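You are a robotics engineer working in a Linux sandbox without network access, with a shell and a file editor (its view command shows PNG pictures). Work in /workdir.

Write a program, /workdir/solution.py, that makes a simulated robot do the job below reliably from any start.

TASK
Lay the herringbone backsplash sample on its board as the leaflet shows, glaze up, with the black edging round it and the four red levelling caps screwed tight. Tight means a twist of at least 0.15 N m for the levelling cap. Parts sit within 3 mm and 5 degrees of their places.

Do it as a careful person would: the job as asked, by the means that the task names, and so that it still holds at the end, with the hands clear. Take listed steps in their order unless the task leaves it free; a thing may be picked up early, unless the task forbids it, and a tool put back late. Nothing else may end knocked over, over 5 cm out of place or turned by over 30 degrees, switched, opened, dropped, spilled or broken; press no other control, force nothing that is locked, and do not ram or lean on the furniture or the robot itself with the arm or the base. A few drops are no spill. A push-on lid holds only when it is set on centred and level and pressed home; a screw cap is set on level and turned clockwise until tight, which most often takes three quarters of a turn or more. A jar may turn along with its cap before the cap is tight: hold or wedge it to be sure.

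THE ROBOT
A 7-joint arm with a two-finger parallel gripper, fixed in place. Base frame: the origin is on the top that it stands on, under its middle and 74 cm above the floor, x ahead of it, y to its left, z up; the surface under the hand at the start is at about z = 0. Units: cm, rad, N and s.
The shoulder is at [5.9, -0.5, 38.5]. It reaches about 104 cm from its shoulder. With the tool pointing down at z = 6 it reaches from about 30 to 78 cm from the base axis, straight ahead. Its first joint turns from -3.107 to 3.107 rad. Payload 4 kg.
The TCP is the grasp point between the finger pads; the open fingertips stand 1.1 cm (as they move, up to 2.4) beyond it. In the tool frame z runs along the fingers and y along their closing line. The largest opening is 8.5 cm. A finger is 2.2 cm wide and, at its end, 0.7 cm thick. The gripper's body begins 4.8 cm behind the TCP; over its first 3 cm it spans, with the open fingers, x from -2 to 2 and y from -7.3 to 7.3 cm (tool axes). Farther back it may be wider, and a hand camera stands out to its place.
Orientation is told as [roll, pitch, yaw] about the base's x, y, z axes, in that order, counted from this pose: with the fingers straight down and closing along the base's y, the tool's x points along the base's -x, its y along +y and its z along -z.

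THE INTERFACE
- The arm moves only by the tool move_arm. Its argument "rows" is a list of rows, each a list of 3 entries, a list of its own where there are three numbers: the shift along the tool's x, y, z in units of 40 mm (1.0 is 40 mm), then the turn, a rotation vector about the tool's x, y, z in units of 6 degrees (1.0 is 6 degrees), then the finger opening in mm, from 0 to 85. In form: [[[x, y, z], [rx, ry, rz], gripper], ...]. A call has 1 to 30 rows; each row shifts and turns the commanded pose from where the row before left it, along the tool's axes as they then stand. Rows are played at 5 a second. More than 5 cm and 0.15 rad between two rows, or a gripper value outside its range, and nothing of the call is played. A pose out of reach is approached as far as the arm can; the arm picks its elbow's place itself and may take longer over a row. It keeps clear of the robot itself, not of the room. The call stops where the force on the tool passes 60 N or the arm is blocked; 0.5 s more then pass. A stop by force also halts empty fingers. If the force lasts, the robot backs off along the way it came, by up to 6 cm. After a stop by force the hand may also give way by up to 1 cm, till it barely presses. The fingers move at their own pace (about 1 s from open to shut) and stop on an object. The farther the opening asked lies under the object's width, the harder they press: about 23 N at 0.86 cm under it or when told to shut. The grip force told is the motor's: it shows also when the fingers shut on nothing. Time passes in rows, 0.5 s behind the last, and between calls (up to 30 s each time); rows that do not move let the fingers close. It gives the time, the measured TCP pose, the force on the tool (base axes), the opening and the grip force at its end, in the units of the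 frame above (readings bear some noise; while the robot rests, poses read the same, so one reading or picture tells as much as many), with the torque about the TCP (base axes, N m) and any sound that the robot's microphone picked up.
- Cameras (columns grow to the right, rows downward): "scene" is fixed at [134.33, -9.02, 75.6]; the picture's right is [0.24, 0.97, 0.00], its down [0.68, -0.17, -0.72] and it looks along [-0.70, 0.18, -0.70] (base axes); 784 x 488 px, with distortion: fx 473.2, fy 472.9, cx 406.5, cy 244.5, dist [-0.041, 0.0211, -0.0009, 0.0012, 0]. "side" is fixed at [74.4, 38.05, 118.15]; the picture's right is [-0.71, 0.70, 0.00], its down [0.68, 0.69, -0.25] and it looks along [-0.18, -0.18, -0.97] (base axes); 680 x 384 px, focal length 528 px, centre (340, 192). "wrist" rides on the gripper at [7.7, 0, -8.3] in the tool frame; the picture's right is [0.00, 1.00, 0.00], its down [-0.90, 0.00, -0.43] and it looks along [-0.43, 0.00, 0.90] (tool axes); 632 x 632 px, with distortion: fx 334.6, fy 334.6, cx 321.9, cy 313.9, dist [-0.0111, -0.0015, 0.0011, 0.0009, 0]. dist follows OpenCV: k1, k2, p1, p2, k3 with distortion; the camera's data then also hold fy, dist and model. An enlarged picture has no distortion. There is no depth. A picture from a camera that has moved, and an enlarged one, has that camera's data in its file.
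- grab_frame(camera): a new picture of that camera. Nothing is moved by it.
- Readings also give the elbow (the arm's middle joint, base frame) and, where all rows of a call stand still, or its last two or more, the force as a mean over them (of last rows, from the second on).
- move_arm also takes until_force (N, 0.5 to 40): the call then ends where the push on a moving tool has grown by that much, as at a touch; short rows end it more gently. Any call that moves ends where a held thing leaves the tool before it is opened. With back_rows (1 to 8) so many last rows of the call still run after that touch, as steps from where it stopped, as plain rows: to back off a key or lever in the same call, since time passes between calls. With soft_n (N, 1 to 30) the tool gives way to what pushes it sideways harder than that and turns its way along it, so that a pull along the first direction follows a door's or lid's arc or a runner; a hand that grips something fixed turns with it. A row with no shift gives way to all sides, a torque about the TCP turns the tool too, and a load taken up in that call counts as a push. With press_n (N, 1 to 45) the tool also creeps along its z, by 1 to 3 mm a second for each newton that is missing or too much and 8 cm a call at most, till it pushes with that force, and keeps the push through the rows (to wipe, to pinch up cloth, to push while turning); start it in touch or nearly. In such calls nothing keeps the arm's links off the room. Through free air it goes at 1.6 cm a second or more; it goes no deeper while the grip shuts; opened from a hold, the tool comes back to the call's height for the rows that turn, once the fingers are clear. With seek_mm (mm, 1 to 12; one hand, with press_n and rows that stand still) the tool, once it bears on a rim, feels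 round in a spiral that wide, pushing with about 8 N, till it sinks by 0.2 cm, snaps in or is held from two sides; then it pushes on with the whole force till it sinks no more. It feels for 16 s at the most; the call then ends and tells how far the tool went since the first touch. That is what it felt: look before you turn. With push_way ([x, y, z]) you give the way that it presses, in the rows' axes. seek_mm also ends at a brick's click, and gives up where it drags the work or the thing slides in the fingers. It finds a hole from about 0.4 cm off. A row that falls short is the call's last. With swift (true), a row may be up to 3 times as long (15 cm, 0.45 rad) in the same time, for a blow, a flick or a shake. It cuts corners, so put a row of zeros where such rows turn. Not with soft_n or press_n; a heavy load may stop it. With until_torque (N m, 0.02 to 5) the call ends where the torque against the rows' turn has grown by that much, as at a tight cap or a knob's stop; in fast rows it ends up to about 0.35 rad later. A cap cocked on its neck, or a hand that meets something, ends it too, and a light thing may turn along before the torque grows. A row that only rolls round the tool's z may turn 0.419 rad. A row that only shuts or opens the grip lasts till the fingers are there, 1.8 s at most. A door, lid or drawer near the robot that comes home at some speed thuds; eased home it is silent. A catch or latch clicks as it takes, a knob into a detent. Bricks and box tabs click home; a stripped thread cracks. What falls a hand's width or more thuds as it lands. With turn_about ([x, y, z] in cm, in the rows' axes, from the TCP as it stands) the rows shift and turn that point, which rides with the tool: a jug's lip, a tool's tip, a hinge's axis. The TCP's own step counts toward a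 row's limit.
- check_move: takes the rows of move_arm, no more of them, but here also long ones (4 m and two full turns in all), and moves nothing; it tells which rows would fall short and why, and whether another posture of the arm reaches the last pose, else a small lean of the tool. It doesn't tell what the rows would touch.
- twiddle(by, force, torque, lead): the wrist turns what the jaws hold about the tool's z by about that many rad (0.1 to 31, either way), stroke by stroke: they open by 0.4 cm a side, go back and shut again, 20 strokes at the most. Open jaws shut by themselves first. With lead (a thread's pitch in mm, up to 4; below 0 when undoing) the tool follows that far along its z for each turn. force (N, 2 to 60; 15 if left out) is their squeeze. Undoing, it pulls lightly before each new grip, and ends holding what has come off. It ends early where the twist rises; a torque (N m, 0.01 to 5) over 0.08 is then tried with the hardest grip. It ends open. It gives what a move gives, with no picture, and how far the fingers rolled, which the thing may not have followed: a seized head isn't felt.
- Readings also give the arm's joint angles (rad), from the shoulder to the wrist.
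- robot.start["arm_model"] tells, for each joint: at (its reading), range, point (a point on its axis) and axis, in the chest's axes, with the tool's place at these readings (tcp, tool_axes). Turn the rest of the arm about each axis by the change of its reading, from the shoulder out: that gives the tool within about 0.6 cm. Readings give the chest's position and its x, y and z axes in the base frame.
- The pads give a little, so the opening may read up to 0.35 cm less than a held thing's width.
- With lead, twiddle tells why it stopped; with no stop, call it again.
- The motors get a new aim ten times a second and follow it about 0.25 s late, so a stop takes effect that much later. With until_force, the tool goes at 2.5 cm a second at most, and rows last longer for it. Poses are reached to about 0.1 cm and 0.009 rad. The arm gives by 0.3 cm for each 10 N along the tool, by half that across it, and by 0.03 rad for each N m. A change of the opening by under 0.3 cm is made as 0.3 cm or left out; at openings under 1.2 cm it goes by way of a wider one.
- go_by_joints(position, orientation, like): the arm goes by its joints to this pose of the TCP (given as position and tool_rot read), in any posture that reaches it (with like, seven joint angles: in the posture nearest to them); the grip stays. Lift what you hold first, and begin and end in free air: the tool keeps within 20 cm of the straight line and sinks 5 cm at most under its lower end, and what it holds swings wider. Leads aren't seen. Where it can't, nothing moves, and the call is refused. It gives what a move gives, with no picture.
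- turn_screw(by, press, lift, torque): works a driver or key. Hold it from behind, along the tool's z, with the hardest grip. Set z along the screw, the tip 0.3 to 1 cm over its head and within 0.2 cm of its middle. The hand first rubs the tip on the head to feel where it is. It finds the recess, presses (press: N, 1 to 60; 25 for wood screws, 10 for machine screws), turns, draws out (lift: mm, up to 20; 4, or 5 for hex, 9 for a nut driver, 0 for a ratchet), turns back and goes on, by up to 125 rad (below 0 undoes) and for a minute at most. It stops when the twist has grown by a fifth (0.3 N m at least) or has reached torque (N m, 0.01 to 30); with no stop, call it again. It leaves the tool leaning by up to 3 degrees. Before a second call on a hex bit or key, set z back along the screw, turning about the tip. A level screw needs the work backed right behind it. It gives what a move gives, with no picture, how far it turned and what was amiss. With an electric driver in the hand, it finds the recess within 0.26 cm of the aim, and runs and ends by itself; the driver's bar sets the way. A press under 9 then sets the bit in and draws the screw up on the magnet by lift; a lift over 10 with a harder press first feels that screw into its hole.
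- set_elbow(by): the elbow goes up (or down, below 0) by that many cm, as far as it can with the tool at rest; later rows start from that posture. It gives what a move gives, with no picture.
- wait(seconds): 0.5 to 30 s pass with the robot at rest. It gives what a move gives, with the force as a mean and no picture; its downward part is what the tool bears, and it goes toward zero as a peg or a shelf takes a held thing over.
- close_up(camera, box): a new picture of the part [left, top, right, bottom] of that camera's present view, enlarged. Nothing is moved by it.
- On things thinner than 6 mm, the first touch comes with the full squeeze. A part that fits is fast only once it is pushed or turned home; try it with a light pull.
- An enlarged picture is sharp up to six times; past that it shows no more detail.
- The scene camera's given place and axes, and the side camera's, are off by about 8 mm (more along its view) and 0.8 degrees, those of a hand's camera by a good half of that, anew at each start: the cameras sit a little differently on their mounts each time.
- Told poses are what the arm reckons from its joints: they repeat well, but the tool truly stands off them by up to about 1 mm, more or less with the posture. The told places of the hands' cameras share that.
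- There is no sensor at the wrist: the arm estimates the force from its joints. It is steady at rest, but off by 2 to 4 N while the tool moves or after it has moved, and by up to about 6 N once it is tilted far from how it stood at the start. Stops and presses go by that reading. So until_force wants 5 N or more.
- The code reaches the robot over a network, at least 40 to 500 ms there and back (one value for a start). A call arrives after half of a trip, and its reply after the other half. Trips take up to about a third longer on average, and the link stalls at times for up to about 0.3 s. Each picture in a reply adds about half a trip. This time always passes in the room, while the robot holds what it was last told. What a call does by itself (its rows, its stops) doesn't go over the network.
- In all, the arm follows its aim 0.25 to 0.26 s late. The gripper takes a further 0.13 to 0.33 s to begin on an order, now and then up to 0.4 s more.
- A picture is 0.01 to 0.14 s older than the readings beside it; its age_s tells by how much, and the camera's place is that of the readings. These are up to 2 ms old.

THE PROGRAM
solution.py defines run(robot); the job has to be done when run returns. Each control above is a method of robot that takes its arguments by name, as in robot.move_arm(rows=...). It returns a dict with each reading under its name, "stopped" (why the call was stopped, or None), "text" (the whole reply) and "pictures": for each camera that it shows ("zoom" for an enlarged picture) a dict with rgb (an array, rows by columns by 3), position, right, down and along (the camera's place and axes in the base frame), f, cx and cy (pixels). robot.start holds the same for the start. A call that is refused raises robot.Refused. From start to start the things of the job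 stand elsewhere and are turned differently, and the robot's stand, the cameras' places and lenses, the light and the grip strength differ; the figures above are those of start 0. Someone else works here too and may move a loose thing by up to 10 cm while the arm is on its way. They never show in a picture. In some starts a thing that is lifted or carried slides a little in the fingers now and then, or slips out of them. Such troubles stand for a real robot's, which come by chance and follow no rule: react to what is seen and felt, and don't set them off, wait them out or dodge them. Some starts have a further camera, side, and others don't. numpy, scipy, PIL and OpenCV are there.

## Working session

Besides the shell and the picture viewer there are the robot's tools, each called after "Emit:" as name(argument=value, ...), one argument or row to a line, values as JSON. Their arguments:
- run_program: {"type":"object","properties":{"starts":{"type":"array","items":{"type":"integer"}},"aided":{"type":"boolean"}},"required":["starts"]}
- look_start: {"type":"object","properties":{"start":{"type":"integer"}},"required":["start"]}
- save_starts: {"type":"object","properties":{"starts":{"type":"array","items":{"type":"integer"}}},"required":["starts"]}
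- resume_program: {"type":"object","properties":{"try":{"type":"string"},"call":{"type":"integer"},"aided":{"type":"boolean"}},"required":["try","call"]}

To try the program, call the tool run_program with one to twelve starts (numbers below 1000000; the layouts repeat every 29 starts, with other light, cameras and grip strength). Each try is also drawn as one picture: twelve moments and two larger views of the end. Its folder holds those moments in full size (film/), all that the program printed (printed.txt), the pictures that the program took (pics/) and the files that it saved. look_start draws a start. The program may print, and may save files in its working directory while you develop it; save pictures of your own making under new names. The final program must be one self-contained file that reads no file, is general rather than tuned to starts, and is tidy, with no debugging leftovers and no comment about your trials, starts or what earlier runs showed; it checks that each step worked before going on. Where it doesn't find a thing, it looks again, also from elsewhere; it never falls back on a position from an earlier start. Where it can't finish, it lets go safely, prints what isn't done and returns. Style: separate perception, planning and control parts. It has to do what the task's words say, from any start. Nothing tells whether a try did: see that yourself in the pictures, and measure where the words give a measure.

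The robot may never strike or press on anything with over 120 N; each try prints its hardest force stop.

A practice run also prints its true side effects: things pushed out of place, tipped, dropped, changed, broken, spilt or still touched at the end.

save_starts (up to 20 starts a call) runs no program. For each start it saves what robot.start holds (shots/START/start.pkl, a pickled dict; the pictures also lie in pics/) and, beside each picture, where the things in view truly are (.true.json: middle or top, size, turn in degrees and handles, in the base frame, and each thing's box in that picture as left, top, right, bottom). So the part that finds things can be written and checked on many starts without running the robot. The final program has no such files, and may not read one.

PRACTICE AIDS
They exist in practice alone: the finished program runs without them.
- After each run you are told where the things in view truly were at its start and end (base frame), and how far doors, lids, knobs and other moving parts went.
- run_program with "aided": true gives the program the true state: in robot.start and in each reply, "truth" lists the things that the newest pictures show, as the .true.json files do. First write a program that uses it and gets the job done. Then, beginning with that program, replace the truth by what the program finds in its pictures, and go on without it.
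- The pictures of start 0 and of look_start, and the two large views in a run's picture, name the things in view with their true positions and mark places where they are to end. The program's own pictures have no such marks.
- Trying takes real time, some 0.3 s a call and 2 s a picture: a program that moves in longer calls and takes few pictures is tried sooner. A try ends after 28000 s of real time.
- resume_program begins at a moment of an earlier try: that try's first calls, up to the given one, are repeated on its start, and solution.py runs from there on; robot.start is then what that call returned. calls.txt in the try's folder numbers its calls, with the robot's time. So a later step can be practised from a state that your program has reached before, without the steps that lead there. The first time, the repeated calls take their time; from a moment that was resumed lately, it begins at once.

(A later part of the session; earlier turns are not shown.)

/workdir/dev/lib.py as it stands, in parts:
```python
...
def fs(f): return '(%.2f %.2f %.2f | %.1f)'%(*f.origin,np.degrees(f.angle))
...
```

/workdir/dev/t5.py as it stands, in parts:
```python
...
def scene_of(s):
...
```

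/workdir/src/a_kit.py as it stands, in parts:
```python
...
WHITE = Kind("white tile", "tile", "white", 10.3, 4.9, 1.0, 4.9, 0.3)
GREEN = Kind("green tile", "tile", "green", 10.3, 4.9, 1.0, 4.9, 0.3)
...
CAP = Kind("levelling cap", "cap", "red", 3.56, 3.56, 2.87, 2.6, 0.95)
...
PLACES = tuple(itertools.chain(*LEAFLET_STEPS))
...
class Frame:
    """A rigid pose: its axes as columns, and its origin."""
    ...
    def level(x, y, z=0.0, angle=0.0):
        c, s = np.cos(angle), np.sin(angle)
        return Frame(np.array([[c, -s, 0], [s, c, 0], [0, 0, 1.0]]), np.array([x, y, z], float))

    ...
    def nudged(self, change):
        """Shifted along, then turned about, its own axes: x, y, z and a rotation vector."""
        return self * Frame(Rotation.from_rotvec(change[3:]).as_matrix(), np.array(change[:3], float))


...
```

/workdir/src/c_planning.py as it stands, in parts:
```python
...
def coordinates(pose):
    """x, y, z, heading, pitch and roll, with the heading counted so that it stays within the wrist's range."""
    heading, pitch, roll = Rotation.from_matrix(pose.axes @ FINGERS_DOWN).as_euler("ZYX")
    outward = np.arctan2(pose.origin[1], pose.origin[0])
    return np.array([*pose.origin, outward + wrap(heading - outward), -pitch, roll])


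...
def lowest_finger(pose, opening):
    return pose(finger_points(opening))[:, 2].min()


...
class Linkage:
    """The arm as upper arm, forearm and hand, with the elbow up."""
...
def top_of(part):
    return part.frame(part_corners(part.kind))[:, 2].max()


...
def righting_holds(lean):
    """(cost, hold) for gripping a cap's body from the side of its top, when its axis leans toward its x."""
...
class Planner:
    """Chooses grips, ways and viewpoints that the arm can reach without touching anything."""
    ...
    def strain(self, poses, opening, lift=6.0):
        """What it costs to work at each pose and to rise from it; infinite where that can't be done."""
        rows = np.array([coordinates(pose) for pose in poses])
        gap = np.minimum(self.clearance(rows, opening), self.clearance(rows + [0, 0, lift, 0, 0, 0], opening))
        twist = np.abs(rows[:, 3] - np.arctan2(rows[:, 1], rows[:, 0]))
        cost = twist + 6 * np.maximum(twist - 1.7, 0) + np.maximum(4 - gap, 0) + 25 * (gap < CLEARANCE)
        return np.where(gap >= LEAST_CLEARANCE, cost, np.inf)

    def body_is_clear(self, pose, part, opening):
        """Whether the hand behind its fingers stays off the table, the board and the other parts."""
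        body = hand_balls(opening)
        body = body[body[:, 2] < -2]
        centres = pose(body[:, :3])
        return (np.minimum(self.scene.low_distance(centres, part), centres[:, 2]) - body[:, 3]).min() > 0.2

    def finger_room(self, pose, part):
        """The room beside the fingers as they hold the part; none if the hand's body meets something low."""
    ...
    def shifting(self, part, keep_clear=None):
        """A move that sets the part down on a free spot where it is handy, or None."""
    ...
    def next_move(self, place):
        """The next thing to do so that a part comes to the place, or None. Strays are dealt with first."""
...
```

```bash
cd /workdir && sed -n 380,701p src/b_perception.py; cat dev/t5.py; cat dev/brief.py
```

```text
    return parts


def find_caps(view, **region):
    """Caps, found as red patches of the right size; the score tells how well they match an upright one."""
    plan = Plan(view, 1.3, 4, **region)
    red = is_red(plan.shades) & plan.seen
    count, _, stats, middles = cv2.connectedComponentsWithStats(red.astype(np.uint8))
    parts = []
    for (_, _, width, height, area), middle in zip(stats[1:count], middles[1:count]):
        if 5.5 < area / plan.scale ** 2 < 26 and max(width, height) < 8 * plan.scale:
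            fit = fit_resting(view, CAP, Frame.level(*plan.point(*middle)[:2]), 0.9)
            fit = fit_resting(view, CAP, fit.frame, 0.2)
            if fit.sighted > 0.7 and fit.support > 0.2:
                parts.append(Part(CAP, fit.frame, fit.support))
    return parts


FINDERS = {"tile": find_tiles, "edging": find_edgings, "cap": find_caps}


def overlaps(one, other):
    margin = 0.8 if one.kind.shape == other.kind.shape == "edging" else 0.0
    return min(part_distance(one, other.frame.origin), part_distance(other, one.frame.origin)) < margin


def find_parts(views, board, shapes=FINDERS):
    """The parts that lie on the table round the board."""
    sightings = [part for shape in shapes for view in views for part in FINDERS[shape](view)]
    return merge_sightings([part for part in sightings if 0.5 < board_distance(board, part.frame.origin) < 65])


def merge_sightings(sightings):
    """One part for each group of sightings at the same spot; those seen often and well score highest."""
    groups = []
    for part in sorted(sightings, key=lambda p: -p.score - 0.01 * p.kind.length):
        group = next((g for g in groups if g[0].kind.shape == part.kind.shape and overlaps(g[0], part)), None)
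        if group is None:
            groups.append([part])
        else:
            group.append(part)
    parts = []
    for group in groups:
        sizes = [[p for p in group if p.kind.length == length] for length in {p.kind.length for p in group}]
        alike = max(sizes, key=lambda same: sum(p.score for p in same) * same[0].kind.length)
        kind = next((p.kind for p in alike if p.kind.colour == "green"), alike[0].kind)
        parts.append(Part(kind, alike[0].frame, sum(p.score for p in alike)))
    return parts


def fit_in_space(views, kind, frame):
    """Fits all six freedoms of a tile or an edging in each view, then finds the pose that suits them all."""
    tilt, corners, drawn = min(0.15, 1.5 / kind.length), part_corners(kind)[1::2], []
    roll = 0.15 if kind.shape == "tile" else 0.0
    for view in views:
        frame = fit_part(view, kind, frame, (0.4, 0.4, 0.8, roll, tilt, 0.03), (0, 1, 2)).frame
        drawn.append(view.project(frame(corners))[0])

    def misses(change):
        pixels = [view.project(frame.nudged(change)(corners))[0] for view in views]
        return np.append(np.subtract(pixels, drawn), change[3] / (roll + 1e-3))

    return frame.nudged(least_squares(misses, np.zeros(6), loss="soft_l1").x)


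def find_stray(views, kind, near, known):
    """The frame of a part that may lean or lie on other things, within some 12 cm of a point; or None.

    The finder is run on planes at several heights and leans, and what it finds is tried in all views.
    """
    if kind is CAP:
        return find_stray_cap(views, near, known)
    leans = [np.zeros(3)] + [0.22 * direction(way) for way in np.arange(6) * np.pi / 3 if kind.shape == "tile"]
    best, least = None, 0.5
    for view, height, lean in itertools.product(views, (0.0, 1.1, 2.3), leans):
        plane, seen_from_plane = Frame.level(*near[:2], height).nudged([0, 0, 0, *lean]), copy.copy(view)
        seen_from_plane.camera = plane.inverse() * view.camera
        for part in FINDERS[kind.shape](seen_from_plane, centre=(0, 0), radius=13 + kind.length / 2):
            if part.kind.length != kind.length:
                continue
            frame = fit_in_space([view, *views], kind, plane * part.frame)
            if frame(part_corners(kind))[:, 2].min() < -0.6 or any(is_same(Part(kind, frame), p) for p in known):
                continue
            colours = [tile_colour(other, kind, frame) for other in views]
            if kind.shape == "tile" and ("green" in colours) != (kind.colour == "green"):
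                continue
            score = np.mean([fit_resting(other, kind, frame, 0.1).support for other in views])
            score -= 0.01 * np.linalg.norm((frame.origin - near)[:2])
            if score > least:
                best, least = frame, score
    return best


def settled(kind, frame):
    """A stray's frame without the lean and the height above the table that are too small to be real."""
    if frame.lean > (0.2 if kind is CAP else 0.35 / kind.length):
        return frame
    x, y, z = frame(UP * kind.height / 2) - UP * kind.height / 2
    return Frame.level(x, y, z if z > 0.5 else 0.0, frame.angle)


def is_same(one, other):
    turn = np.abs(wrap(one.frame.angle - other.frame.angle + one.kind.turns)).min()
    shift = np.abs(one.frame.origin - other.frame.origin)
    return one.kind.length == other.kind.length and turn < 0.1 and max(shift) < 0.7


def find_stray_cap(views, near, known):
    """A cap in any attitude, by matching its silhouette with the red in the views. Its frame's y is level."""
    solids, patches = cap_solids(), []
    for view in views:
        view = view.without(*(part.frame(solid * 1.1) for part in known if part.kind is CAP for solid in solids))
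        count, labels, stats, middles = cv2.connectedComponentsWithStats(
            (is_red(shades(view.rgb)) & (view.open > 0)).astype(np.uint8))
        pixel, depth = view.project(near)
        scale = view.focal[0] / depth
        gaps = [np.linalg.norm(middles[i] - pixel) / scale if i and 3 < stats[i, cv2.CC_STAT_AREA] / scale ** 2 < 22
                else np.inf for i in range(count)]
        if min(gaps) > 16:
            return None
        middle = middles[np.argmin(gaps)]
        corner = np.maximum(middle - 4 * scale, 0).astype(int)
        crop = np.s_[corner[1]:corner[1] + int(8 * scale), corner[0]:corner[0] + int(8 * scale)]
        patches.append((view, middle, corner, labels[crop] == np.argmin(gaps), view.open[crop] > 0))

    def frame_of(values):
        x, y, z, way, lean = values
        return Frame.level(x, y, z, way).nudged([0, 0, 0, 0, lean, 0]).nudged([0, 0, -1.3, 0, 0, 0])

    def mismatch(values):
        total = 0.0
        for view, _, corner, red, seen in patches:
            drawn = np.zeros(red.shape, np.uint8)
            for solid in solids:
                pixels = np.clip(view.project(frame_of(values)(solid))[0] - corner, -999, 999) * 16
                cv2.fillConvexPoly(drawn, cv2.convexHull(pixels.astype(np.int32)), 1, shift=4)
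            total += ((drawn != red) & seen).sum() / red.sum() / len(patches)
        return total

    centre = least_squares(lambda point: np.ravel([view.project(point)[0] - middle for view, middle, *_ in patches]),
                           near).x
    starts = [np.array([*centre, way, lean]) for way in np.arange(12) * np.pi / 6 for lean in (0.05, 0.6, 1.75, 3.0)]
    steps = np.vstack([np.zeros(5), np.diag([0.25, 0.25, 0.4, 0.4, 0.2])])
    best = min((minimize(mismatch, start, method="Nelder-Mead", options={"initial_simplex": start + steps, "maxfev": 300})
                for start in sorted(starts, key=mismatch)[:6]), key=lambda result: result.fun)
    x, y, z, way, lean = best.x
    return frame_of((x, y, z, way + np.pi * (wrap(lean) < 0), abs(wrap(lean)))) if best.fun < 0.3 else None


def fit_held(view, kind, expected):
    """The frame of a part between the fingers, which may have slid along them or tipped; None if unclear."""
    slides = kind.shape != "edging"
    best = fit_part(view, kind, expected, (0.3 * slides, 0.03, 0.02, 0.002, 0.004, 0.003), (0,))
    for along in (1.5, 4.0) if slides else ():
        fit = fit_part(view, kind, expected, (along, 0.1, 0.4, 0.02, 0.2, 0.02), (0, 2, 4))
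        if fit.support > max(best.support + 0.12, 0.6):
            best = fit
    return best.frame if best.support > 0.5 else None


def is_in_place(view, part):
    """Whether a laid part shows where it belongs."""
    if part.kind.shape == "edging":
        line = np.outer(np.linspace(-0.48, 0.48, 30) * part.kind.length, (1, 0, 0)) + UP * EDGING_SHOULDER
        colours, seen = view.sample(part.frame(line[:, None] + np.outer((-0.4, 0, 0.4), (0, 1, 0))))
        dark = colours.max(axis=2).min(axis=1) < 70
        return seen[:, 1].mean() > 0.3 and dark[seen[:, 1]].mean() > 0.85
    fit = fit_resting(view, part.kind, part.frame, 0.5)
    return fit.support > 0.5 and np.linalg.norm(fit.frame.origin - part.frame.origin) < 0.3


# --------------------------------------------------------------------------- board, leaflet and table

def find_board(views, former=None):
    """The board's frame from its wooden rim, or None. Its former frame, else the spacers, tell the way round."""
    best = None
    for view in views:
        plan = Plan(view, RIM_TOP, 2)
        warmth = np.ascontiguousarray(plan.shades[..., 2] - plan.shades[..., 1], np.float32)
        warmth = cv2.morphologyEx(warmth, cv2.MORPH_TOPHAT, plan.disc(3))
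        warmth = (np.clip(warmth / 0.25, 0, 1) * plan.seen).astype(np.float32)
        x, y = RIM_INSIDE + RIM_WIDTH / 2
        candidates = []
        for angle in np.radians(np.arange(0, 180, 3)):
            turned = plan.turned(warmth, angle)
            long = plan.mean(cv2.dilate(turned, np.ones((3, 1))), 2 * x, 0)
            short = plan.mean(cv2.dilate(turned, np.ones((1, 3))), 0, 2 * y)
            strips = [plan.shifted(long, 0, sign * y) for sign in (-1, 1)]
            strips += [plan.shifted(short, sign * x, 0) for sign in (-1, 1)]
            score = (np.min(strips, axis=0) + np.mean(strips, axis=0)) / 2 - plan.mean(turned, 2 * x - 3, 2 * y - 3)
            candidates += plan.peaks(score, 0.35, angle)
        for _, middle in best_apart(candidates, 10, 10)[:3]:
            fit = fit_board(view, middle * Frame.level(*-RIM_MIDDLE), 1.2)
            if fit.support > 0.6 and fit.sighted > 0.6:
                other = fit.frame * Frame.level(*2 * RIM_MIDDLE, 0, np.pi)
                likely = [np.mean(shades(view.sample(b(SPACERS))[0])[:, 2]) for b in (fit.frame, other)]
                score = fit.support * fit.sighted + abs(likely[0] - likely[1])
                if former:
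                    likely = [np.cos(b.angle - former.angle) for b in (fit.frame, other)]
                if best is None or score > best[0]:
                    best = score, (fit.frame, other)[int(np.argmax(likely))]


def spacer_pixels(view, board):
    """The middles of the yellow patches on the bare board."""
    bed, seen = view.sample(board(SPACERS + [1.5, 1.5, BED - SPACER_HEIGHT]))
    if seen.sum() < 4:
        return np.zeros((0, 2))
    r, g, b = np.moveaxis((view.rgb + 3) / (np.median(bed[seen], axis=0) + 3), -1, 0)
    yellow = ((r - b) > 0.4 * (r + b)) & (g > 0.55 * r) & (r > 0.2)
    count, labels, stats, middles = cv2.connectedComponentsWithStats(yellow.astype(np.uint8))
    cut = set(labels[cv2.erode(view.open, np.ones((5, 5)), borderValue=0) == 0])
    scale = view.focal[0] / view.camera.origin[2]
    return np.array([middles[i] for i in range(1, count)
                     if i not in cut and 0.15 < stats[i, cv2.CC_STAT_AREA] / scale ** 2 < 3]).reshape(-1, 2)


def calibrate(views, board):
    """The wrist camera's mounting error and the board's frame, from the spacers in several views.

    Also gives the number of spacers that agree with the result.
    """
    def residuals(values, pairs):
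        frame = board * Frame.level(values[6], values[7], 0, values[8])
        misses = [values[:6] / [0.5, 0.5, 0.5, 0.01, 0.01, 0.01] * 0.02]
        for view, (spacers, pixels) in zip(views, pairs):
            drawn, depth = view.project(frame(spacers), view.told.nudged(values[:6]))
            misses.append(((drawn - pixels) * depth[:, None] / view.focal * np.minimum(1, 20 / depth[:, None])).ravel())
        return np.concatenate(misses)

    def match(values, tolerance):
        frame, pairs = board * Frame.level(values[6], values[7], 0, values[8]), []
        for view, pixels in zip(views, patches):
            drawn, depth = view.project(frame(SPACERS), view.told.nudged(values[:6]))
            pixels = np.vstack([pixels, [[1e5, 1e5]]])
            gaps = np.linalg.norm(drawn[:, None] - pixels, axis=2) * depth[:, None] / view.focal[0]
            near = gaps.min(axis=1) < tolerance
            pairs.append((SPACERS[near], pixels[gaps.argmin(axis=1)[near]]))
        return pairs

    patches, values = [spacer_pixels(view, board) for view in views], np.zeros(9)
    for tolerance, noise in ((1.9, 0.2), (0.8, 0.05), (0.25, 0.03)):
        values = least_squares(residuals, values, args=(match(values, tolerance),), loss="soft_l1", f_scale=noise).x
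    agreeing = sum(len(spacers) for spacers, _ in match(values, 0.1))
    return values[:6], board * Frame.level(values[6], values[7], 0, values[8]), agreeing


def find_leaflet(views, board):
    """The leaflet's frame, by matching the coarse look of its print in the views; or None."""
    across, up = np.meshgrid(np.arange(-20.25, 21, 1.5), np.arange(0.75, 29.5, 1.5))
    ink = sum(darkness * np.clip((w / 2 - np.abs(across - x)) / 1.5 + 0.5, 0, 1)
              * np.clip((h / 2 - np.abs(up - y)) / 1.5 + 0.5, 0, 1) for x, y, w, h, darkness in SHEET_PRINT).ravel()
    sheet = np.stack([-up * np.sin(SHEET_LEAN), across, 0.2 + up * np.cos(SHEET_LEAN)], axis=-1).reshape(-1, 3)

    def likeness(poses, stride):
        c, s = np.cos(poses[:, 2:]), np.sin(poses[:, 2:])
        x, y, z = sheet[::stride].T
        points = np.stack([poses[:, :1] + c * x - s * y, poses[:, 1:2] + s * x + c * y, z + 0 * c], axis=-1)
        total = np.zeros(len(poses))
        for view in views:
            colours, seen = view.sample(points, blur=view.focal[0] * 0.006)
            count = seen.sum(axis=1, keepdims=True) + 1e-6
            light, paper = [(v - (v * seen).sum(axis=1, keepdims=True) / count) * seen
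                            for v in (colours.mean(axis=2), -ink[None, ::stride])]
            norm = np.sqrt(((light ** 2).sum(axis=1) + 100 * count[:, 0]) * (paper ** 2).sum(axis=1)) + 1e-6
            total += np.maximum((light * paper).sum(axis=1) / norm, 0) ** 2 * seen.mean(axis=1)
        return total

    steps = np.arange(-45, 46, 2.0)
    poses = np.array([(*(board.origin[:2] + (x, y)), np.arctan2(-y, -x) + turn) for x in steps for y in steps
                      if 12 < np.hypot(x, y) < 46 for turn in np.radians(np.arange(-50, 51, 10))])
    scores = np.concatenate([likeness(chunk, 3) for chunk in np.array_split(poses, 8)])
    poses = poses[np.argsort(-scores)[:12]]
    around = np.array(list(itertools.product((-1, 0, 1), repeat=3))) * [1, 1, 0.08]
    for size in (1.0, 1.0, 0.5, 0.5, 0.25, 0.25):
        tried = poses[:, None] + around * size
        scores = likeness(tried.reshape(-1, 3), 1).reshape(len(poses), -1)
        poses = tried[np.arange(len(poses)), scores.argmax(axis=1)]
    x, y, angle = poses[np.argmax(scores.max(axis=1))]
    return Frame.level(x, y, 0, angle) if scores.max() > 0.2 else None


class Table:
    """Where the table top was seen bare or under a part, and where other things stand on it."""

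    def __init__(self, views, board, leaflet, parts):
        plans = [Plan(view, 0, 2, board.origin, 85) for view in views]
        self.plan, points = plans[0], plans[0].points
        gaps = np.min([board_distance(board, points)] + [part_distance(p, points) for p in parts], axis=0)
        beside, top = (gaps > 1.0) & (gaps < 2.5), gaps < 1.0
        for plan in plans:
            if (beside & plan.seen).sum() < 200:
                continue
            off = plan.shades - np.median(plan.shades[beside & plan.seen], axis=0)
            rough = cv2.morphologyEx(off.astype(np.float32), cv2.MORPH_GRADIENT, np.ones((3, 3))).max(axis=2)
            plain = (plan.seen & (rough < 0.12) & (np.abs(off[..., 1:]).max(axis=2) < 0.1)
                     & (off[..., 0] > -0.45) & (off[..., 0] < 0.25))
            plain = cv2.morphologyEx(plain.astype(np.uint8), cv2.MORPH_OPEN, np.ones((3, 3)))
            count, labels = cv2.connectedComponents(plain, connectivity=4)
            touching = np.bincount(labels[beside], minlength=count) > 40
            top |= touching[labels] & (labels > 0)
        top = cv2.morphologyEx(top.astype(np.uint8), cv2.MORPH_CLOSE, self.plan.disc(3))
        whole = cv2.fillConvexPoly(np.zeros_like(top), cv2.convexHull(cv2.findNonZero(top)), 1)
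        stand = rectangle_distance(leaflet * Frame.level(-STAND_DEPTH / 2, 0), STAND_DEPTH, SHEET_WIDTH, points)
        clutter = cv2.morphologyEx((whole - top) * (stand > 6), cv2.MORPH_OPEN, self.plan.disc(2.5))
        self.inset = cv2.distanceTransform(top, cv2.DIST_L2, 3) / self.plan.scale
        self.from_clutter = np.minimum(cv2.distanceTransform(1 - clutter, cv2.DIST_L2, 3) / self.plan.scale, 50)

    def _read(self, image, points):
        index = np.rint((np.asarray(points)[..., :2] - self.plan.centre) * self.plan.scale) + self.plan.half
        index = np.clip(index.astype(int), 0, 2 * self.plan.half)
        return image[index[..., 1], index[..., 0]]

    def room(self, points):
        """How far the points are inside the known table top."""
        return self._read(self.inset, points)

    def clutter_distance(self, points):
        return self._read(self.from_clutter, points)


from lib import *
import pickle
L=pickle.load(open('leafs.pkl','rb'))
def scene_of(s):
    st=truth.start(s); b=true_board(s); l=L[s][2]; l=Frame.level(l[0],l[1],0,l[2])
    T=true_parts(s)
    for p in T:
        if p.kind.shape=='edging': p.frame=p.frame*Frame.level(0,0,0,QUARTER)
    caps=[]; views=[]
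    for c in ('side','scene'):
        v=View(st['pictures'][c]).without(stand_corners(l)); views.append(v)
        S=[p for p in find_tiles(v)]; d=[min((q.frame.origin-p.frame.origin for q in T),key=np.linalg.norm) for p in S]
        d=np.median([x for x in d if np.linalg.norm(x)<3.5] or [np.zeros(3)],axis=0)
        for p in find_caps(v):
            p.frame=Frame.level(*(p.frame.origin+d))
            if board_distance(b,p.frame.origin)<50 and all(np.linalg.norm(p.frame.origin-q.frame.origin)>3.5 for q in caps): caps.append(p)
    sc=Scene(b,l,None,T+caps[:4]); sc.table=Table(views,b,l,sc.loose); sc.table.from_clutter[:]=50
    return st,sc
def simulate(s,st,sc):
    pl=Planner(Linkage(st),sc); log=[]; t0=time.time(); mount=Frame(np.column_stack([[0,1,0],[-.9029,0,-.4298],[-.4298,0,.9029]]),np.array([7.7,0,-8.35]))
    at=None
    for place in PLACES:
        for k in range(8):
            parts=[p for p in sc.loose if p.kind is place.kind]
            if not parts: log.append('?'); break
            m=pl.next_move(place)
            if m is None: log.append('FAIL(%s %s)'%(place.kind.name,[fs(p.frame) for p in parts])); break
            vp=pl.viewpoint(m.part.frame(UP*m.part.kind.height),max(20,1.2*m.part.kind.length),m.first_pose,mount)
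            if vp is None: log.append('NOVIEW')
            else:
                if at is not None and pl.route(at,vp,6) is None: log.append('NOROUTE0')
                if pl.route(vp,raised(m.first_pose,5),8.5) is None: log.append('NOROUTE1')
            if m.track: log.append('S%.0f'%np.linalg.norm(m.goal.origin-m.part.frame.origin)+('b' if m.part.kind is not place.kind else '')); m.part.frame=m.goal; at=raised(m.track[-1],4); continue
            h=squared(m.hold); at=raised(m.goal*h,5.1-m.goal.origin[2])
            w=pl.route(raised(m.first_pose,5.1),at,m.part.kind.grip_width,(m.part.kind,h.inverse()))
            tag='NOROUTE2' if w is None else '' if len(w)==1 else '^' if max(p.origin[2] for p in w)>at.origin[2]+4 else '~'
            m.part.frame=m.goal
            c=coordinates(m.hold)
            if m.place: sc.loose.remove(m.part); sc.laid[place]=m.part; log.append('.'+tag+('p' if abs(c[4])+abs(c[5])>.01 else '')); break
            log.append('M(%s %.2f)'%(m.part.kind.name,c[4])+tag)
    print(s,' '.join(log),'%.0fs'%(time.time()-t0),flush=True)
if __name__=='__main__':
    for s in map(int,sys.argv[1:]): simulate(s,*scene_of(s))
"""condensed log of runs"""
import sys,re
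for run in [a for a in sys.argv[1:] if a[0]!="-"]:
    L=open(f'/workdir/runs/{run}/log.txt').read().split('\n'); out=[]; n='0'; t='0'; last=None
    for l in L:
        s=l.strip(); m=re.match(r'#(\d+) \w+ t(\d+)',s)
        if m: n,t=m[1],m[2]
        if s.startswith('> lay'): out.append('\n#%s t%s %s:'%(n,t,re.sub(r' on the board|levelling ','',s[6:]).strip()))
        elif s.startswith('> slide'): out.append('S')
        elif s.startswith('> carry'): out.append('L' if ' LAY ' in s else 'M')
        elif s.startswith('> nudge'): out.append('NUDGE#'+n)
        elif s.startswith('> sweep'): out.append('SWEEP')
        elif s.startswith('> trace'): out.append('TRACE#'+n)
        elif s.startswith('> put_back'): out.append('PUTBACK')
        elif s.startswith('= touch'): out.append(s.split('->')[1].strip()[:5])
        elif s.startswith('= twist'): out.append('tw'+s.split('->')[1].strip()[:4])
        elif s.startswith('!'):
            msg=s.split(' ',2)[2]
            if msg!=last: out.append('!#%s[%s]'%(n,msg[:70]))
            last=msg; continue
        elif s.startswith(('gone','new','moved')) and (s[0]!='m'): out.append('{'+s.split('|')[0]+')}')
        elif s.startswith('= is_in_place') and s.endswith('False'): out.append('DOUBT(%s)'%s[14:].split('|')[0])
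        elif s.startswith('= board_is_at') and s.endswith('False'): out.append('BOARD?')
        elif s.startswith('= find_stray'): out.append('stray'+s.split('->')[1])
        elif s.startswith('= calibrate'): out.append('cal'+s.split('->')[1])
        elif 'left the tool' in s: out.append('SLIP#'+n)
        if s.startswith('>'): last=None
    txt=' '.join(out)
    rows=txt.split('\n')
    if '-a' not in sys.argv: rows=[r for i,r in enumerate(rows) if i==0 or not re.fullmatch(r'#\d+ t\d+ [^:]*: ([SM] )*L( -?0\.[01]\d*)+ ?',r)]
    print('==',run,'t'+t,'\n'.join(r[:900] for r in rows))
```

```bash
cd /workdir/dev && cat > t14.py <<'E'
from t5 import *
st,sc=scene_of(0); pl=Planner(Linkage(st),sc)
cap=[p for p in sc.loose if p.kind is CAP][0]; print(fs(cap.frame)); x,y,_=cap.frame.origin
for way in (0,1.6,3.2):
  for lean in (1.78,0.4):
    cap.frame=Frame.level(x,y,1.5,way).nudged([0,0,0,0,lean,0]).nudged([0,0,-1.3,0,0,0]); cap.astray=True
    print(way,lean,'top',top_of(cap))
    for c,h in righting_holds(lean):
        p=cap.frame*h
        print('   %.1f'%c,coordinates(p).round(2),'low %.2f'%lowest_finger(p,2.6),pl.strain([p],4),pl.finger_room(p,cap),pl.body_is_clear(p,cap,2.6))
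    print(pl.shifting(cap))
E
python3 t14.py
```

```text
(23.06 11.33 -0.00 | 0.0)
0 1.78 top 3.5111752622097385
   3.0 [24.03 11.33  3.21  3.14  0.21  0.  ] low 0.66 [inf] 1.4 True
   3.0 [24.03 11.33  3.21  0.   -0.21  0.  ] low 0.66 [inf] 1.4 True
   2.0 [24.03 11.33  3.21  3.14  0.21  0.  ] low 0.66 [inf] 1.4 True
   2.0 [24.03 11.33  3.21  0.   -0.21  0.  ] low 0.66 [inf] 1.4 True
   1.0 [24.45 11.33  3.08  3.14  0.4   0.  ] low 0.47 [inf] 1.4 True
   1.0 [24.45 11.33  3.08  0.   -0.4   0.  ] low 0.47 [inf] 1.4 True
   0.0 [24.81 11.33  2.9   3.14  0.6   0.  ] low 0.32 [inf] 1.4 True
   0.0 [24.81 11.33  2.9   0.   -0.6   0.  ] low 0.32 [inf] 1.4 True
   1.0 [25.08 11.33  2.66  3.14  0.8   0.  ] low 0.22 [inf] 1.4 True
None
0 0.4 top 3.639230409893927
   3.0 [23.21 11.33  3.73  3.14 -0.    0.  ] low 1.36 [inf] 1.4 True
   3.0 [23.21 11.33  3.73  0.   -0.    0.  ] low 1.36 [inf] 1.4 True
   2.0 [23.51 11.33  3.53  3.14  0.2   0.  ] low 0.98 [inf] 1.4 True
   2.0 [23.51 11.33  3.53 -0.   -0.2   0.  ] low 0.98 [inf] 1.4 True
   1.0 [23.79 11.33  3.22  3.14  0.4   0.  ] low 0.61 [inf] 1.4 True
   1.0 [23.79 11.33  3.22  0.   -0.4   0.  ] low 0.61 [inf] 1.4 True
   0.0 [23.79 11.33  3.22  3.14  0.4   0.  ] low 0.61 [inf] 1.4 True
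   0.0 [23.79 11.33  3.22  0.   -0.4   0.  ] low 0.61 [inf] 1.4 True
   1.0 [23.79 11.33  3.22  3.14  0.4   0.  ] low 0.61 [inf] 1.4 True
None
1.6 1.78 top 3.5111752622097385
   3.0 [23.03 12.3   3.21 -1.54  0.21  0.  ] low 0.66 [inf] 1.4 True
   3.0 [23.03 12.3   3.21  1.6  -0.21 -0.  ] low 0.66 [inf] 1.4 True
   2.0 [23.03 12.3   3.21 -1.54  0.21  0.  ] low 0.66 [inf] 1.4 True
   2.0 [23.03 12.3   3.21  1.6  -0.21 -0.  ] low 0.66 [inf] 1.4 True
   1.0 [23.02 12.71  3.08 -1.54  0.4   0.  ] low 0.47 [inf] 1.4 True
   1.0 [23.02 12.71  3.08  1.6  -0.4   0.  ] low 0.47 [2.94829832] 1.4 True
   0.0 [23.01 13.07  2.9  -1.54  0.6   0.  ] low 0.32 [inf] 1.4 True
   0.0 [23.01 13.07  2.9   1.6  -0.6   0.  ] low 0.32 [2.70217208] 1.4 True
   1.0 [23.   13.34  2.66 -1.54  0.8   0.  ] low 0.22 [inf] 1.4 True
Move(part=Part(kind=Kind(name='levelling cap', shape='cap', colour='red', length=3.56, width=3.56, height=2.87, grip_width=2.6, grip_height=0.95), frame=Frame(axes=array([[ 0.00606419, -0.9995736 , -0.02856287],
       [-0.20759245, -0.02919952,  0.97777951],
       [-0.97819661,  0.        , -0.207681  ]]), origin=array([23.09527193, 10.05395795,  1.7699853 ])), score=np.float64(1.0), astray=True, failures=0), hold=Frame(axes=array([[ 0.38092482,  0.        ,  0.92460601],
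       [ 0.        , -1.        ,  0.        ],
       [ 0.92460601,  0.        , -0.38092482]]), origin=array([-1.72954366,  0.        ,  2.72007697])), opening=4.0, goal=Frame(axes=array([[-0.44763874, -0.85105637, -0.27444965],
       [ 0.72554643, -0.52507433,  0.4448363 ],
       [-0.52268723,  0.        ,  0.85252452]]), origin=array([23.09527193, 30.05395795,  0.93038327])), cost=np.float64(76.89096228836142), place=None, track=None, nudges=None)
1.6 0.4 top 3.639230409893927
   3.0 [23.05 11.48  3.73 -1.54 -0.    0.  ] low 1.36 [inf] 1.4 True
   3.0 [23.05 11.48  3.73  1.6  -0.    0.  ] low 1.36 [inf] 1.4 True
   2.0 [23.04 11.78  3.53 -1.54  0.2   0.  ] low 0.98 [inf] 1.4 True
   2.0 [23.04 11.78  3.53  1.6  -0.2   0.  ] low 0.98 [inf] 1.4 True
   1.0 [23.04 12.05  3.22 -1.54  0.4   0.  ] low 0.61 [inf] 1.4 True
   1.0 [23.04 12.05  3.22  1.6  -0.4   0.  ] low 0.61 [3.46618918] 1.4 True
   0.0 [23.04 12.05  3.22 -1.54  0.4   0.  ] low 0.61 [inf] 1.4 True
   0.0 [23.04 12.05  3.22  1.6  -0.4   0.  ] low 0.61 [3.46618918] 1.4 True
   1.0 [23.04 12.05  3.22 -1.54  0.4   0.  ] low 0.61 [inf] 1.4 True
Move(part=Part(kind=Kind(name='levelling cap', shape='cap', colour='red', length=3.56, width=3.56, height=2.87, grip_width=2.6, grip_height=0.95), frame=Frame(axes=array([[-0.02689454, -0.9995736 , -0.01137083],
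       [ 0.92066826, -0.02919952,  0.3892523 ],
       [-0.38941834,  0.        ,  0.92106099]]), origin=array([23.07292227, 10.81904333,  0.30262071])), score=np.float64(1.0), astray=True, failures=0), hold=Frame(axes=array([[ 1.,  0.,  0.],
       [ 0., -1.,  0.],
       [ 0.,  0., -1.]]), origin=array([0.        , 0.        , 3.17057367])), opening=4.0, goal=Frame(axes=array([[-0.02919952, -0.9995736 ,  0.        ],
       [ 0.9995736 , -0.02919952,  0.        ],
       [ 0.        ,  0.        ,  1.        ]]), origin=array([31.07292227, 26.81904333,  0.        ])), cost=np.float64(71.3547329974175), place=None, track=None, nudges=None)
3.2 1.78 top 3.5111752622097385
   3.0 [22.08 11.27  3.21  0.06  0.21  0.  ] low 0.66 [inf] 1.4 True
   3.0 [22.08 11.27  3.21  3.2  -0.21  0.  ] low 0.66 [inf] 1.4 True
   2.0 [22.08 11.27  3.21  0.06  0.21  0.  ] low 0.66 [inf] 1.4 True
   2.0 [22.08 11.27  3.21  3.2  -0.21  0.  ] low 0.66 [inf] 1.4 True
   1.0 [21.67 11.24  3.08  0.06  0.4   0.  ] low 0.47 [inf] 1.4 True
   1.0 [21.67 11.24  3.08  3.2  -0.4   0.  ] low 0.47 [inf] 1.4 True
   0.0 [21.31 11.22  2.9   0.06  0.6   0.  ] low 0.32 [inf] 1.4 True
   0.0 [21.31 11.22  2.9   3.2  -0.6   0.  ] low 0.32 [inf] 1.4 True
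   1.0 [21.04 11.21  2.66  0.06  0.8   0.  ] low 0.22 [inf] 1.4 True
None
3.2 0.4 top 3.639230409893927
   3.0 [22.91 11.32  3.73  0.06 -0.    0.  ] low 1.36 [inf] 1.4 True
   3.0 [22.91 11.32  3.73  3.2  -0.    0.  ] low 1.36 [inf] 1.4 True
   2.0 [22.61 11.3   3.53  0.06  0.2   0.  ] low 0.98 [inf] 1.4 True
   2.0 [22.61 11.3   3.53  3.2  -0.2   0.  ] low 0.98 [inf] 1.4 True
   1.0 [22.33 11.28  3.22  0.06  0.4   0.  ] low 0.61 [inf] 1.4 True
   1.0 [22.33 11.28  3.22  3.2  -0.4   0.  ] low 0.61 [inf] 1.4 True
   0.0 [22.33 11.28  3.22  0.06  0.4   0.  ] low 0.61 [inf] 1.4 True
   0.0 [22.33 11.28  3.22  3.2  -0.4   0.  ] low 0.61 [inf] 1.4 True
   1.0 [22.33 11.28  3.22  0.06  0.4   0.  ] low 0.61 [inf] 1.4 True
None
```

```bash
cd /workdir/dev && cat > t13.py <<'E'
from t5 import *
for s in (0,3):
  st,sc=scene_of(s); pl=Planner(Linkage(st),sc)
  print('board',fs(sc.board),'leaflet',fs(sc.leaflet))
  cap=[p for p in sc.loose if p.kind is CAP][0]
  tile=min([p for p in sc.loose if p.kind in (WHITE,GREEN)],key=lambda p:abs(np.linalg.norm(p.frame.origin)-52)); sc.loose.remove(tile); x,y,_=tile.frame.origin
  for (x,y,z) in ((x,y,0),(*sc.board([0,-3,0])[:2],2.6)):
   print(x,y,z)
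   for way in np.arange(0,6.28,.8):
    for lean in (1.78,):
      cap.frame=Frame.level(x,y,z+1.5,way).nudged([0,0,0,0,lean,0]).nudged([0,0,-1.3,0,0,0]); cap.astray=True
      t=time.time(); m=pl.next_move(PLACES[-1])
      if m and m.part is cap: print('%.1f %.1f'%(way,lean),coordinates(m.first_pose).round(2),'low %.2f'%lowest_finger(m.first_pose,2.6),coordinates(m.goal*m.hold).round(2),'lean %.2f low %.2f'%(m.goal.lean,lowest_finger(m.goal*m.hold,2.6)),'%.1fs'%(time.time()-t))
      else: print(way,lean,None)
E
python3 t13.py
```

```text
board (53.62 17.52 0.00 | 139.0) leaflet (45.62 -2.23 0.00 | 43.1)
63.9 -11.5 0
0.0 1.8 [ 64.88 -11.5    3.21   0.    -0.21   0.  ] low 0.66 [ 66.11 -11.2    3.53  -0.52   1.02   0.  ] lean 0.55 low 1.35 0.3s
0.8 1.8 [ 65.12 -10.25   2.9    0.8   -0.6    0.  ] low 0.32 [ 66.98 -10.45   4.15   0.8    0.63  -0.  ] lean 0.55 low 1.59 0.2s
1.6 1.8 [63.85 -9.75  2.9  -1.54  0.6   0.  ] low 0.32 [ 65.94 -12.82   4.15  -1.54  -0.63   0.  ] lean 0.55 low 1.59 0.2s
2.4 1.8 [ 62.61 -10.32   2.9   -0.74   0.6    0.  ] low 0.32 [ 64.85 -12.41   4.15  -1.27  -0.63   0.  ] lean 0.55 low 1.59 0.2s
3.2 1.8 [ 6.251e+01 -1.158e+01  3.080e+00  6.000e-02  4.000e-01  0.000e+00] low 0.47 [ 65.33 -11.11   3.88   1.11  -0.83   0.  ] lean 0.55 low 1.46 0.3s
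4.0 1.8 [ 62.99 -12.55   3.08   0.86   0.4    0.  ] low 0.47 [ 66.8  -12.2    3.88   1.38  -0.83   0.  ] lean 0.55 low 1.46 0.3s
4.8 1.8 [ 64.02 -12.88   3.08  -1.48  -0.4   -0.  ] low 0.47 [ 65.76 -11.89   3.88  -1.48   0.83   0.  ] lean 0.55 low 1.46 0.2s
5.6 1.8 [ 64.98 -12.38   3.08  -0.68  -0.4    0.  ] low 0.47 [ 66.64 -10.48   3.88  -0.68   0.83   0.  ] lean 0.55 low 1.46 0.2s
55.5914331645125 19.78110284187995 2.6
0.0 1.8 [57.34 19.78  5.5   0.   -0.6   0.  ] low 2.92 [64.27 29.78  4.15  0.    0.63  0.  ] lean 0.55 low 1.59 0.2s
0.8 1.8 [56.81 21.04  5.5   0.8  -0.6   0.  ] low 2.92 [64.67 28.83  4.15  0.8   0.63 -0.  ] lean 0.55 low 1.59 0.2s
1.6 1.8 [55.54 21.53  5.5   1.6  -0.6   0.  ] low 2.92 [65.63 28.46  4.15  1.6   0.63  0.  ] lean 0.55 low 1.59 0.2s
2.4 1.8 [54.3  20.96  5.5  -0.74  0.6   0.  ] low 2.92 [60.57 32.89  4.15 -0.74 -0.63 -0.  ] lean 0.55 low 1.59 0.2s
3.2 1.8 [53.58 19.66  5.26  0.06  0.8   0.  ] low 2.82 [67.04 27.59  4.05 -0.99 -0.6   0.  ] lean 0.38 low 1.48 0.3s
4.0 1.8 [54.45 18.46  5.5   0.86  0.6   0.  ] low 2.92 [60.41 32.79  4.15  1.91 -0.63  0.  ] lean 0.55 low 1.59 0.3s
4.8 1.8 [55.74 18.04  5.5   1.66  0.6   0.  ] low 2.92 [63.45 31.09  4.15  2.18 -0.63  0.  ] lean 0.55 low 1.59 0.2s
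5.6 1.8 [56.95 18.68  5.5  -0.68 -0.6  -0.  ] low 2.92 [64.56 28.62  4.15 -0.68  0.63  0.  ] lean 0.55 low 1.59 0.2s
board (54.47 19.07 0.00 | 135.0) leaflet (48.22 -6.68 0.00 | 33.0)
67.0 -5.3 0
0.0 1.8 [67.98 -5.3   3.21  0.   -0.21  0.  ] low 0.66 [65.21 -5.    3.53 -0.52  1.02  0.  ] lean 0.55 low 1.35 0.2s
0.8 1.8 [67.97 -4.3   3.08  0.8  -0.4  -0.  ] low 0.47 [67.87 -6.46  3.88  0.8   0.83 -0.  ] lean 0.55 low 1.46 0.2s
1.6 1.8 [66.95 -3.55  2.9  -1.54  0.6   0.  ] low 0.32 [67.04 -6.62  4.15 -1.54 -0.63  0.  ] lean 0.55 low 1.59 0.2s
2.4 1.8 [65.71 -4.12  2.9  -0.74  0.6   0.  ] low 0.32 [67.95 -6.21  4.15 -1.27 -0.63  0.  ] lean 0.55 low 1.59 0.2s
3.2 1.8 [ 6.525e+01 -5.400e+00  2.900e+00  6.000e-02  6.000e-01  0.000e+00] low 0.32 [68.29 -5.18  4.15  1.11 -0.63  0.  ] lean 0.55 low 1.59 0.3s
4.0 1.8 [65.86 -6.62  2.9   0.86  0.6   0.  ] low 0.32 [63.87 -4.3   4.15  0.86 -0.63  0.  ] lean 0.55 low 1.59 0.2s
4.8 1.8 [67.15 -7.04  2.9  -1.48 -0.6   0.  ] low 0.32 [66.88 -3.98  4.15 -1.48  0.63  0.  ] lean 0.55 low 1.59 0.2s
5.6 1.8 [67.76 -5.92  3.21 -0.68 -0.21  0.  ] low 0.66 [65.55 -4.12  3.53 -0.68  1.02 -0.  ] lean 0.55 low 1.35 0.2s
56.59307178568686 21.19307178568686 2.6
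0.0 1.8 [57.98 21.19  5.68 -0.   -0.4   0.  ] low 3.07 [32.97 27.19  3.88  0.    0.83  0.  ] lean 0.55 low 1.46 0.2s
0.8 1.8 [57.56 22.19  5.68  0.8  -0.4  -0.  ] low 3.07 [ 6.546e+01  3.000e-02  3.880e+00  8.000e-01  8.300e-01 -0.000e+00] lean 0.55 low 1.46 0.2s
1.6 1.8 [56.54 22.94  5.5   1.6  -0.6   0.  ] low 2.92 [66.63  1.87  4.15  1.6   0.63  0.  ] lean 0.55 low 1.59 0.2s
2.4 1.8 [55.1  22.56  5.26 -0.74  0.8   0.  ] low 2.82 [63.76 -1.88  4.05 -0.74 -0.6   0.  ] lean 0.38 low 1.48 0.2s
3.2 1.8 [54.85 21.09  5.5   0.06  0.6   0.  ] low 2.92 [33.92 29.27  4.15  0.06 -0.63  0.  ] lean 0.55 low 1.59 0.2s
4.0 1.8 [55.45 19.87  5.5   0.86  0.6   0.  ] low 2.92 [33.46 28.2   4.15  0.86 -0.63  0.  ] lean 0.55 low 1.59 0.2s
4.8 1.8 [56.75 19.45  5.5   1.66  0.6   0.  ] low 2.92 [34.48 28.51  4.15  1.66 -0.63  0.  ] lean 0.55 low 1.59 0.2s
5.6 1.8 [57.95 20.09  5.5  -0.68 -0.6  -0.  ] low 2.92 [33.57 28.03  4.15 -0.68  0.63  0.  ] lean 0.55 low 1.59 0.2s
```

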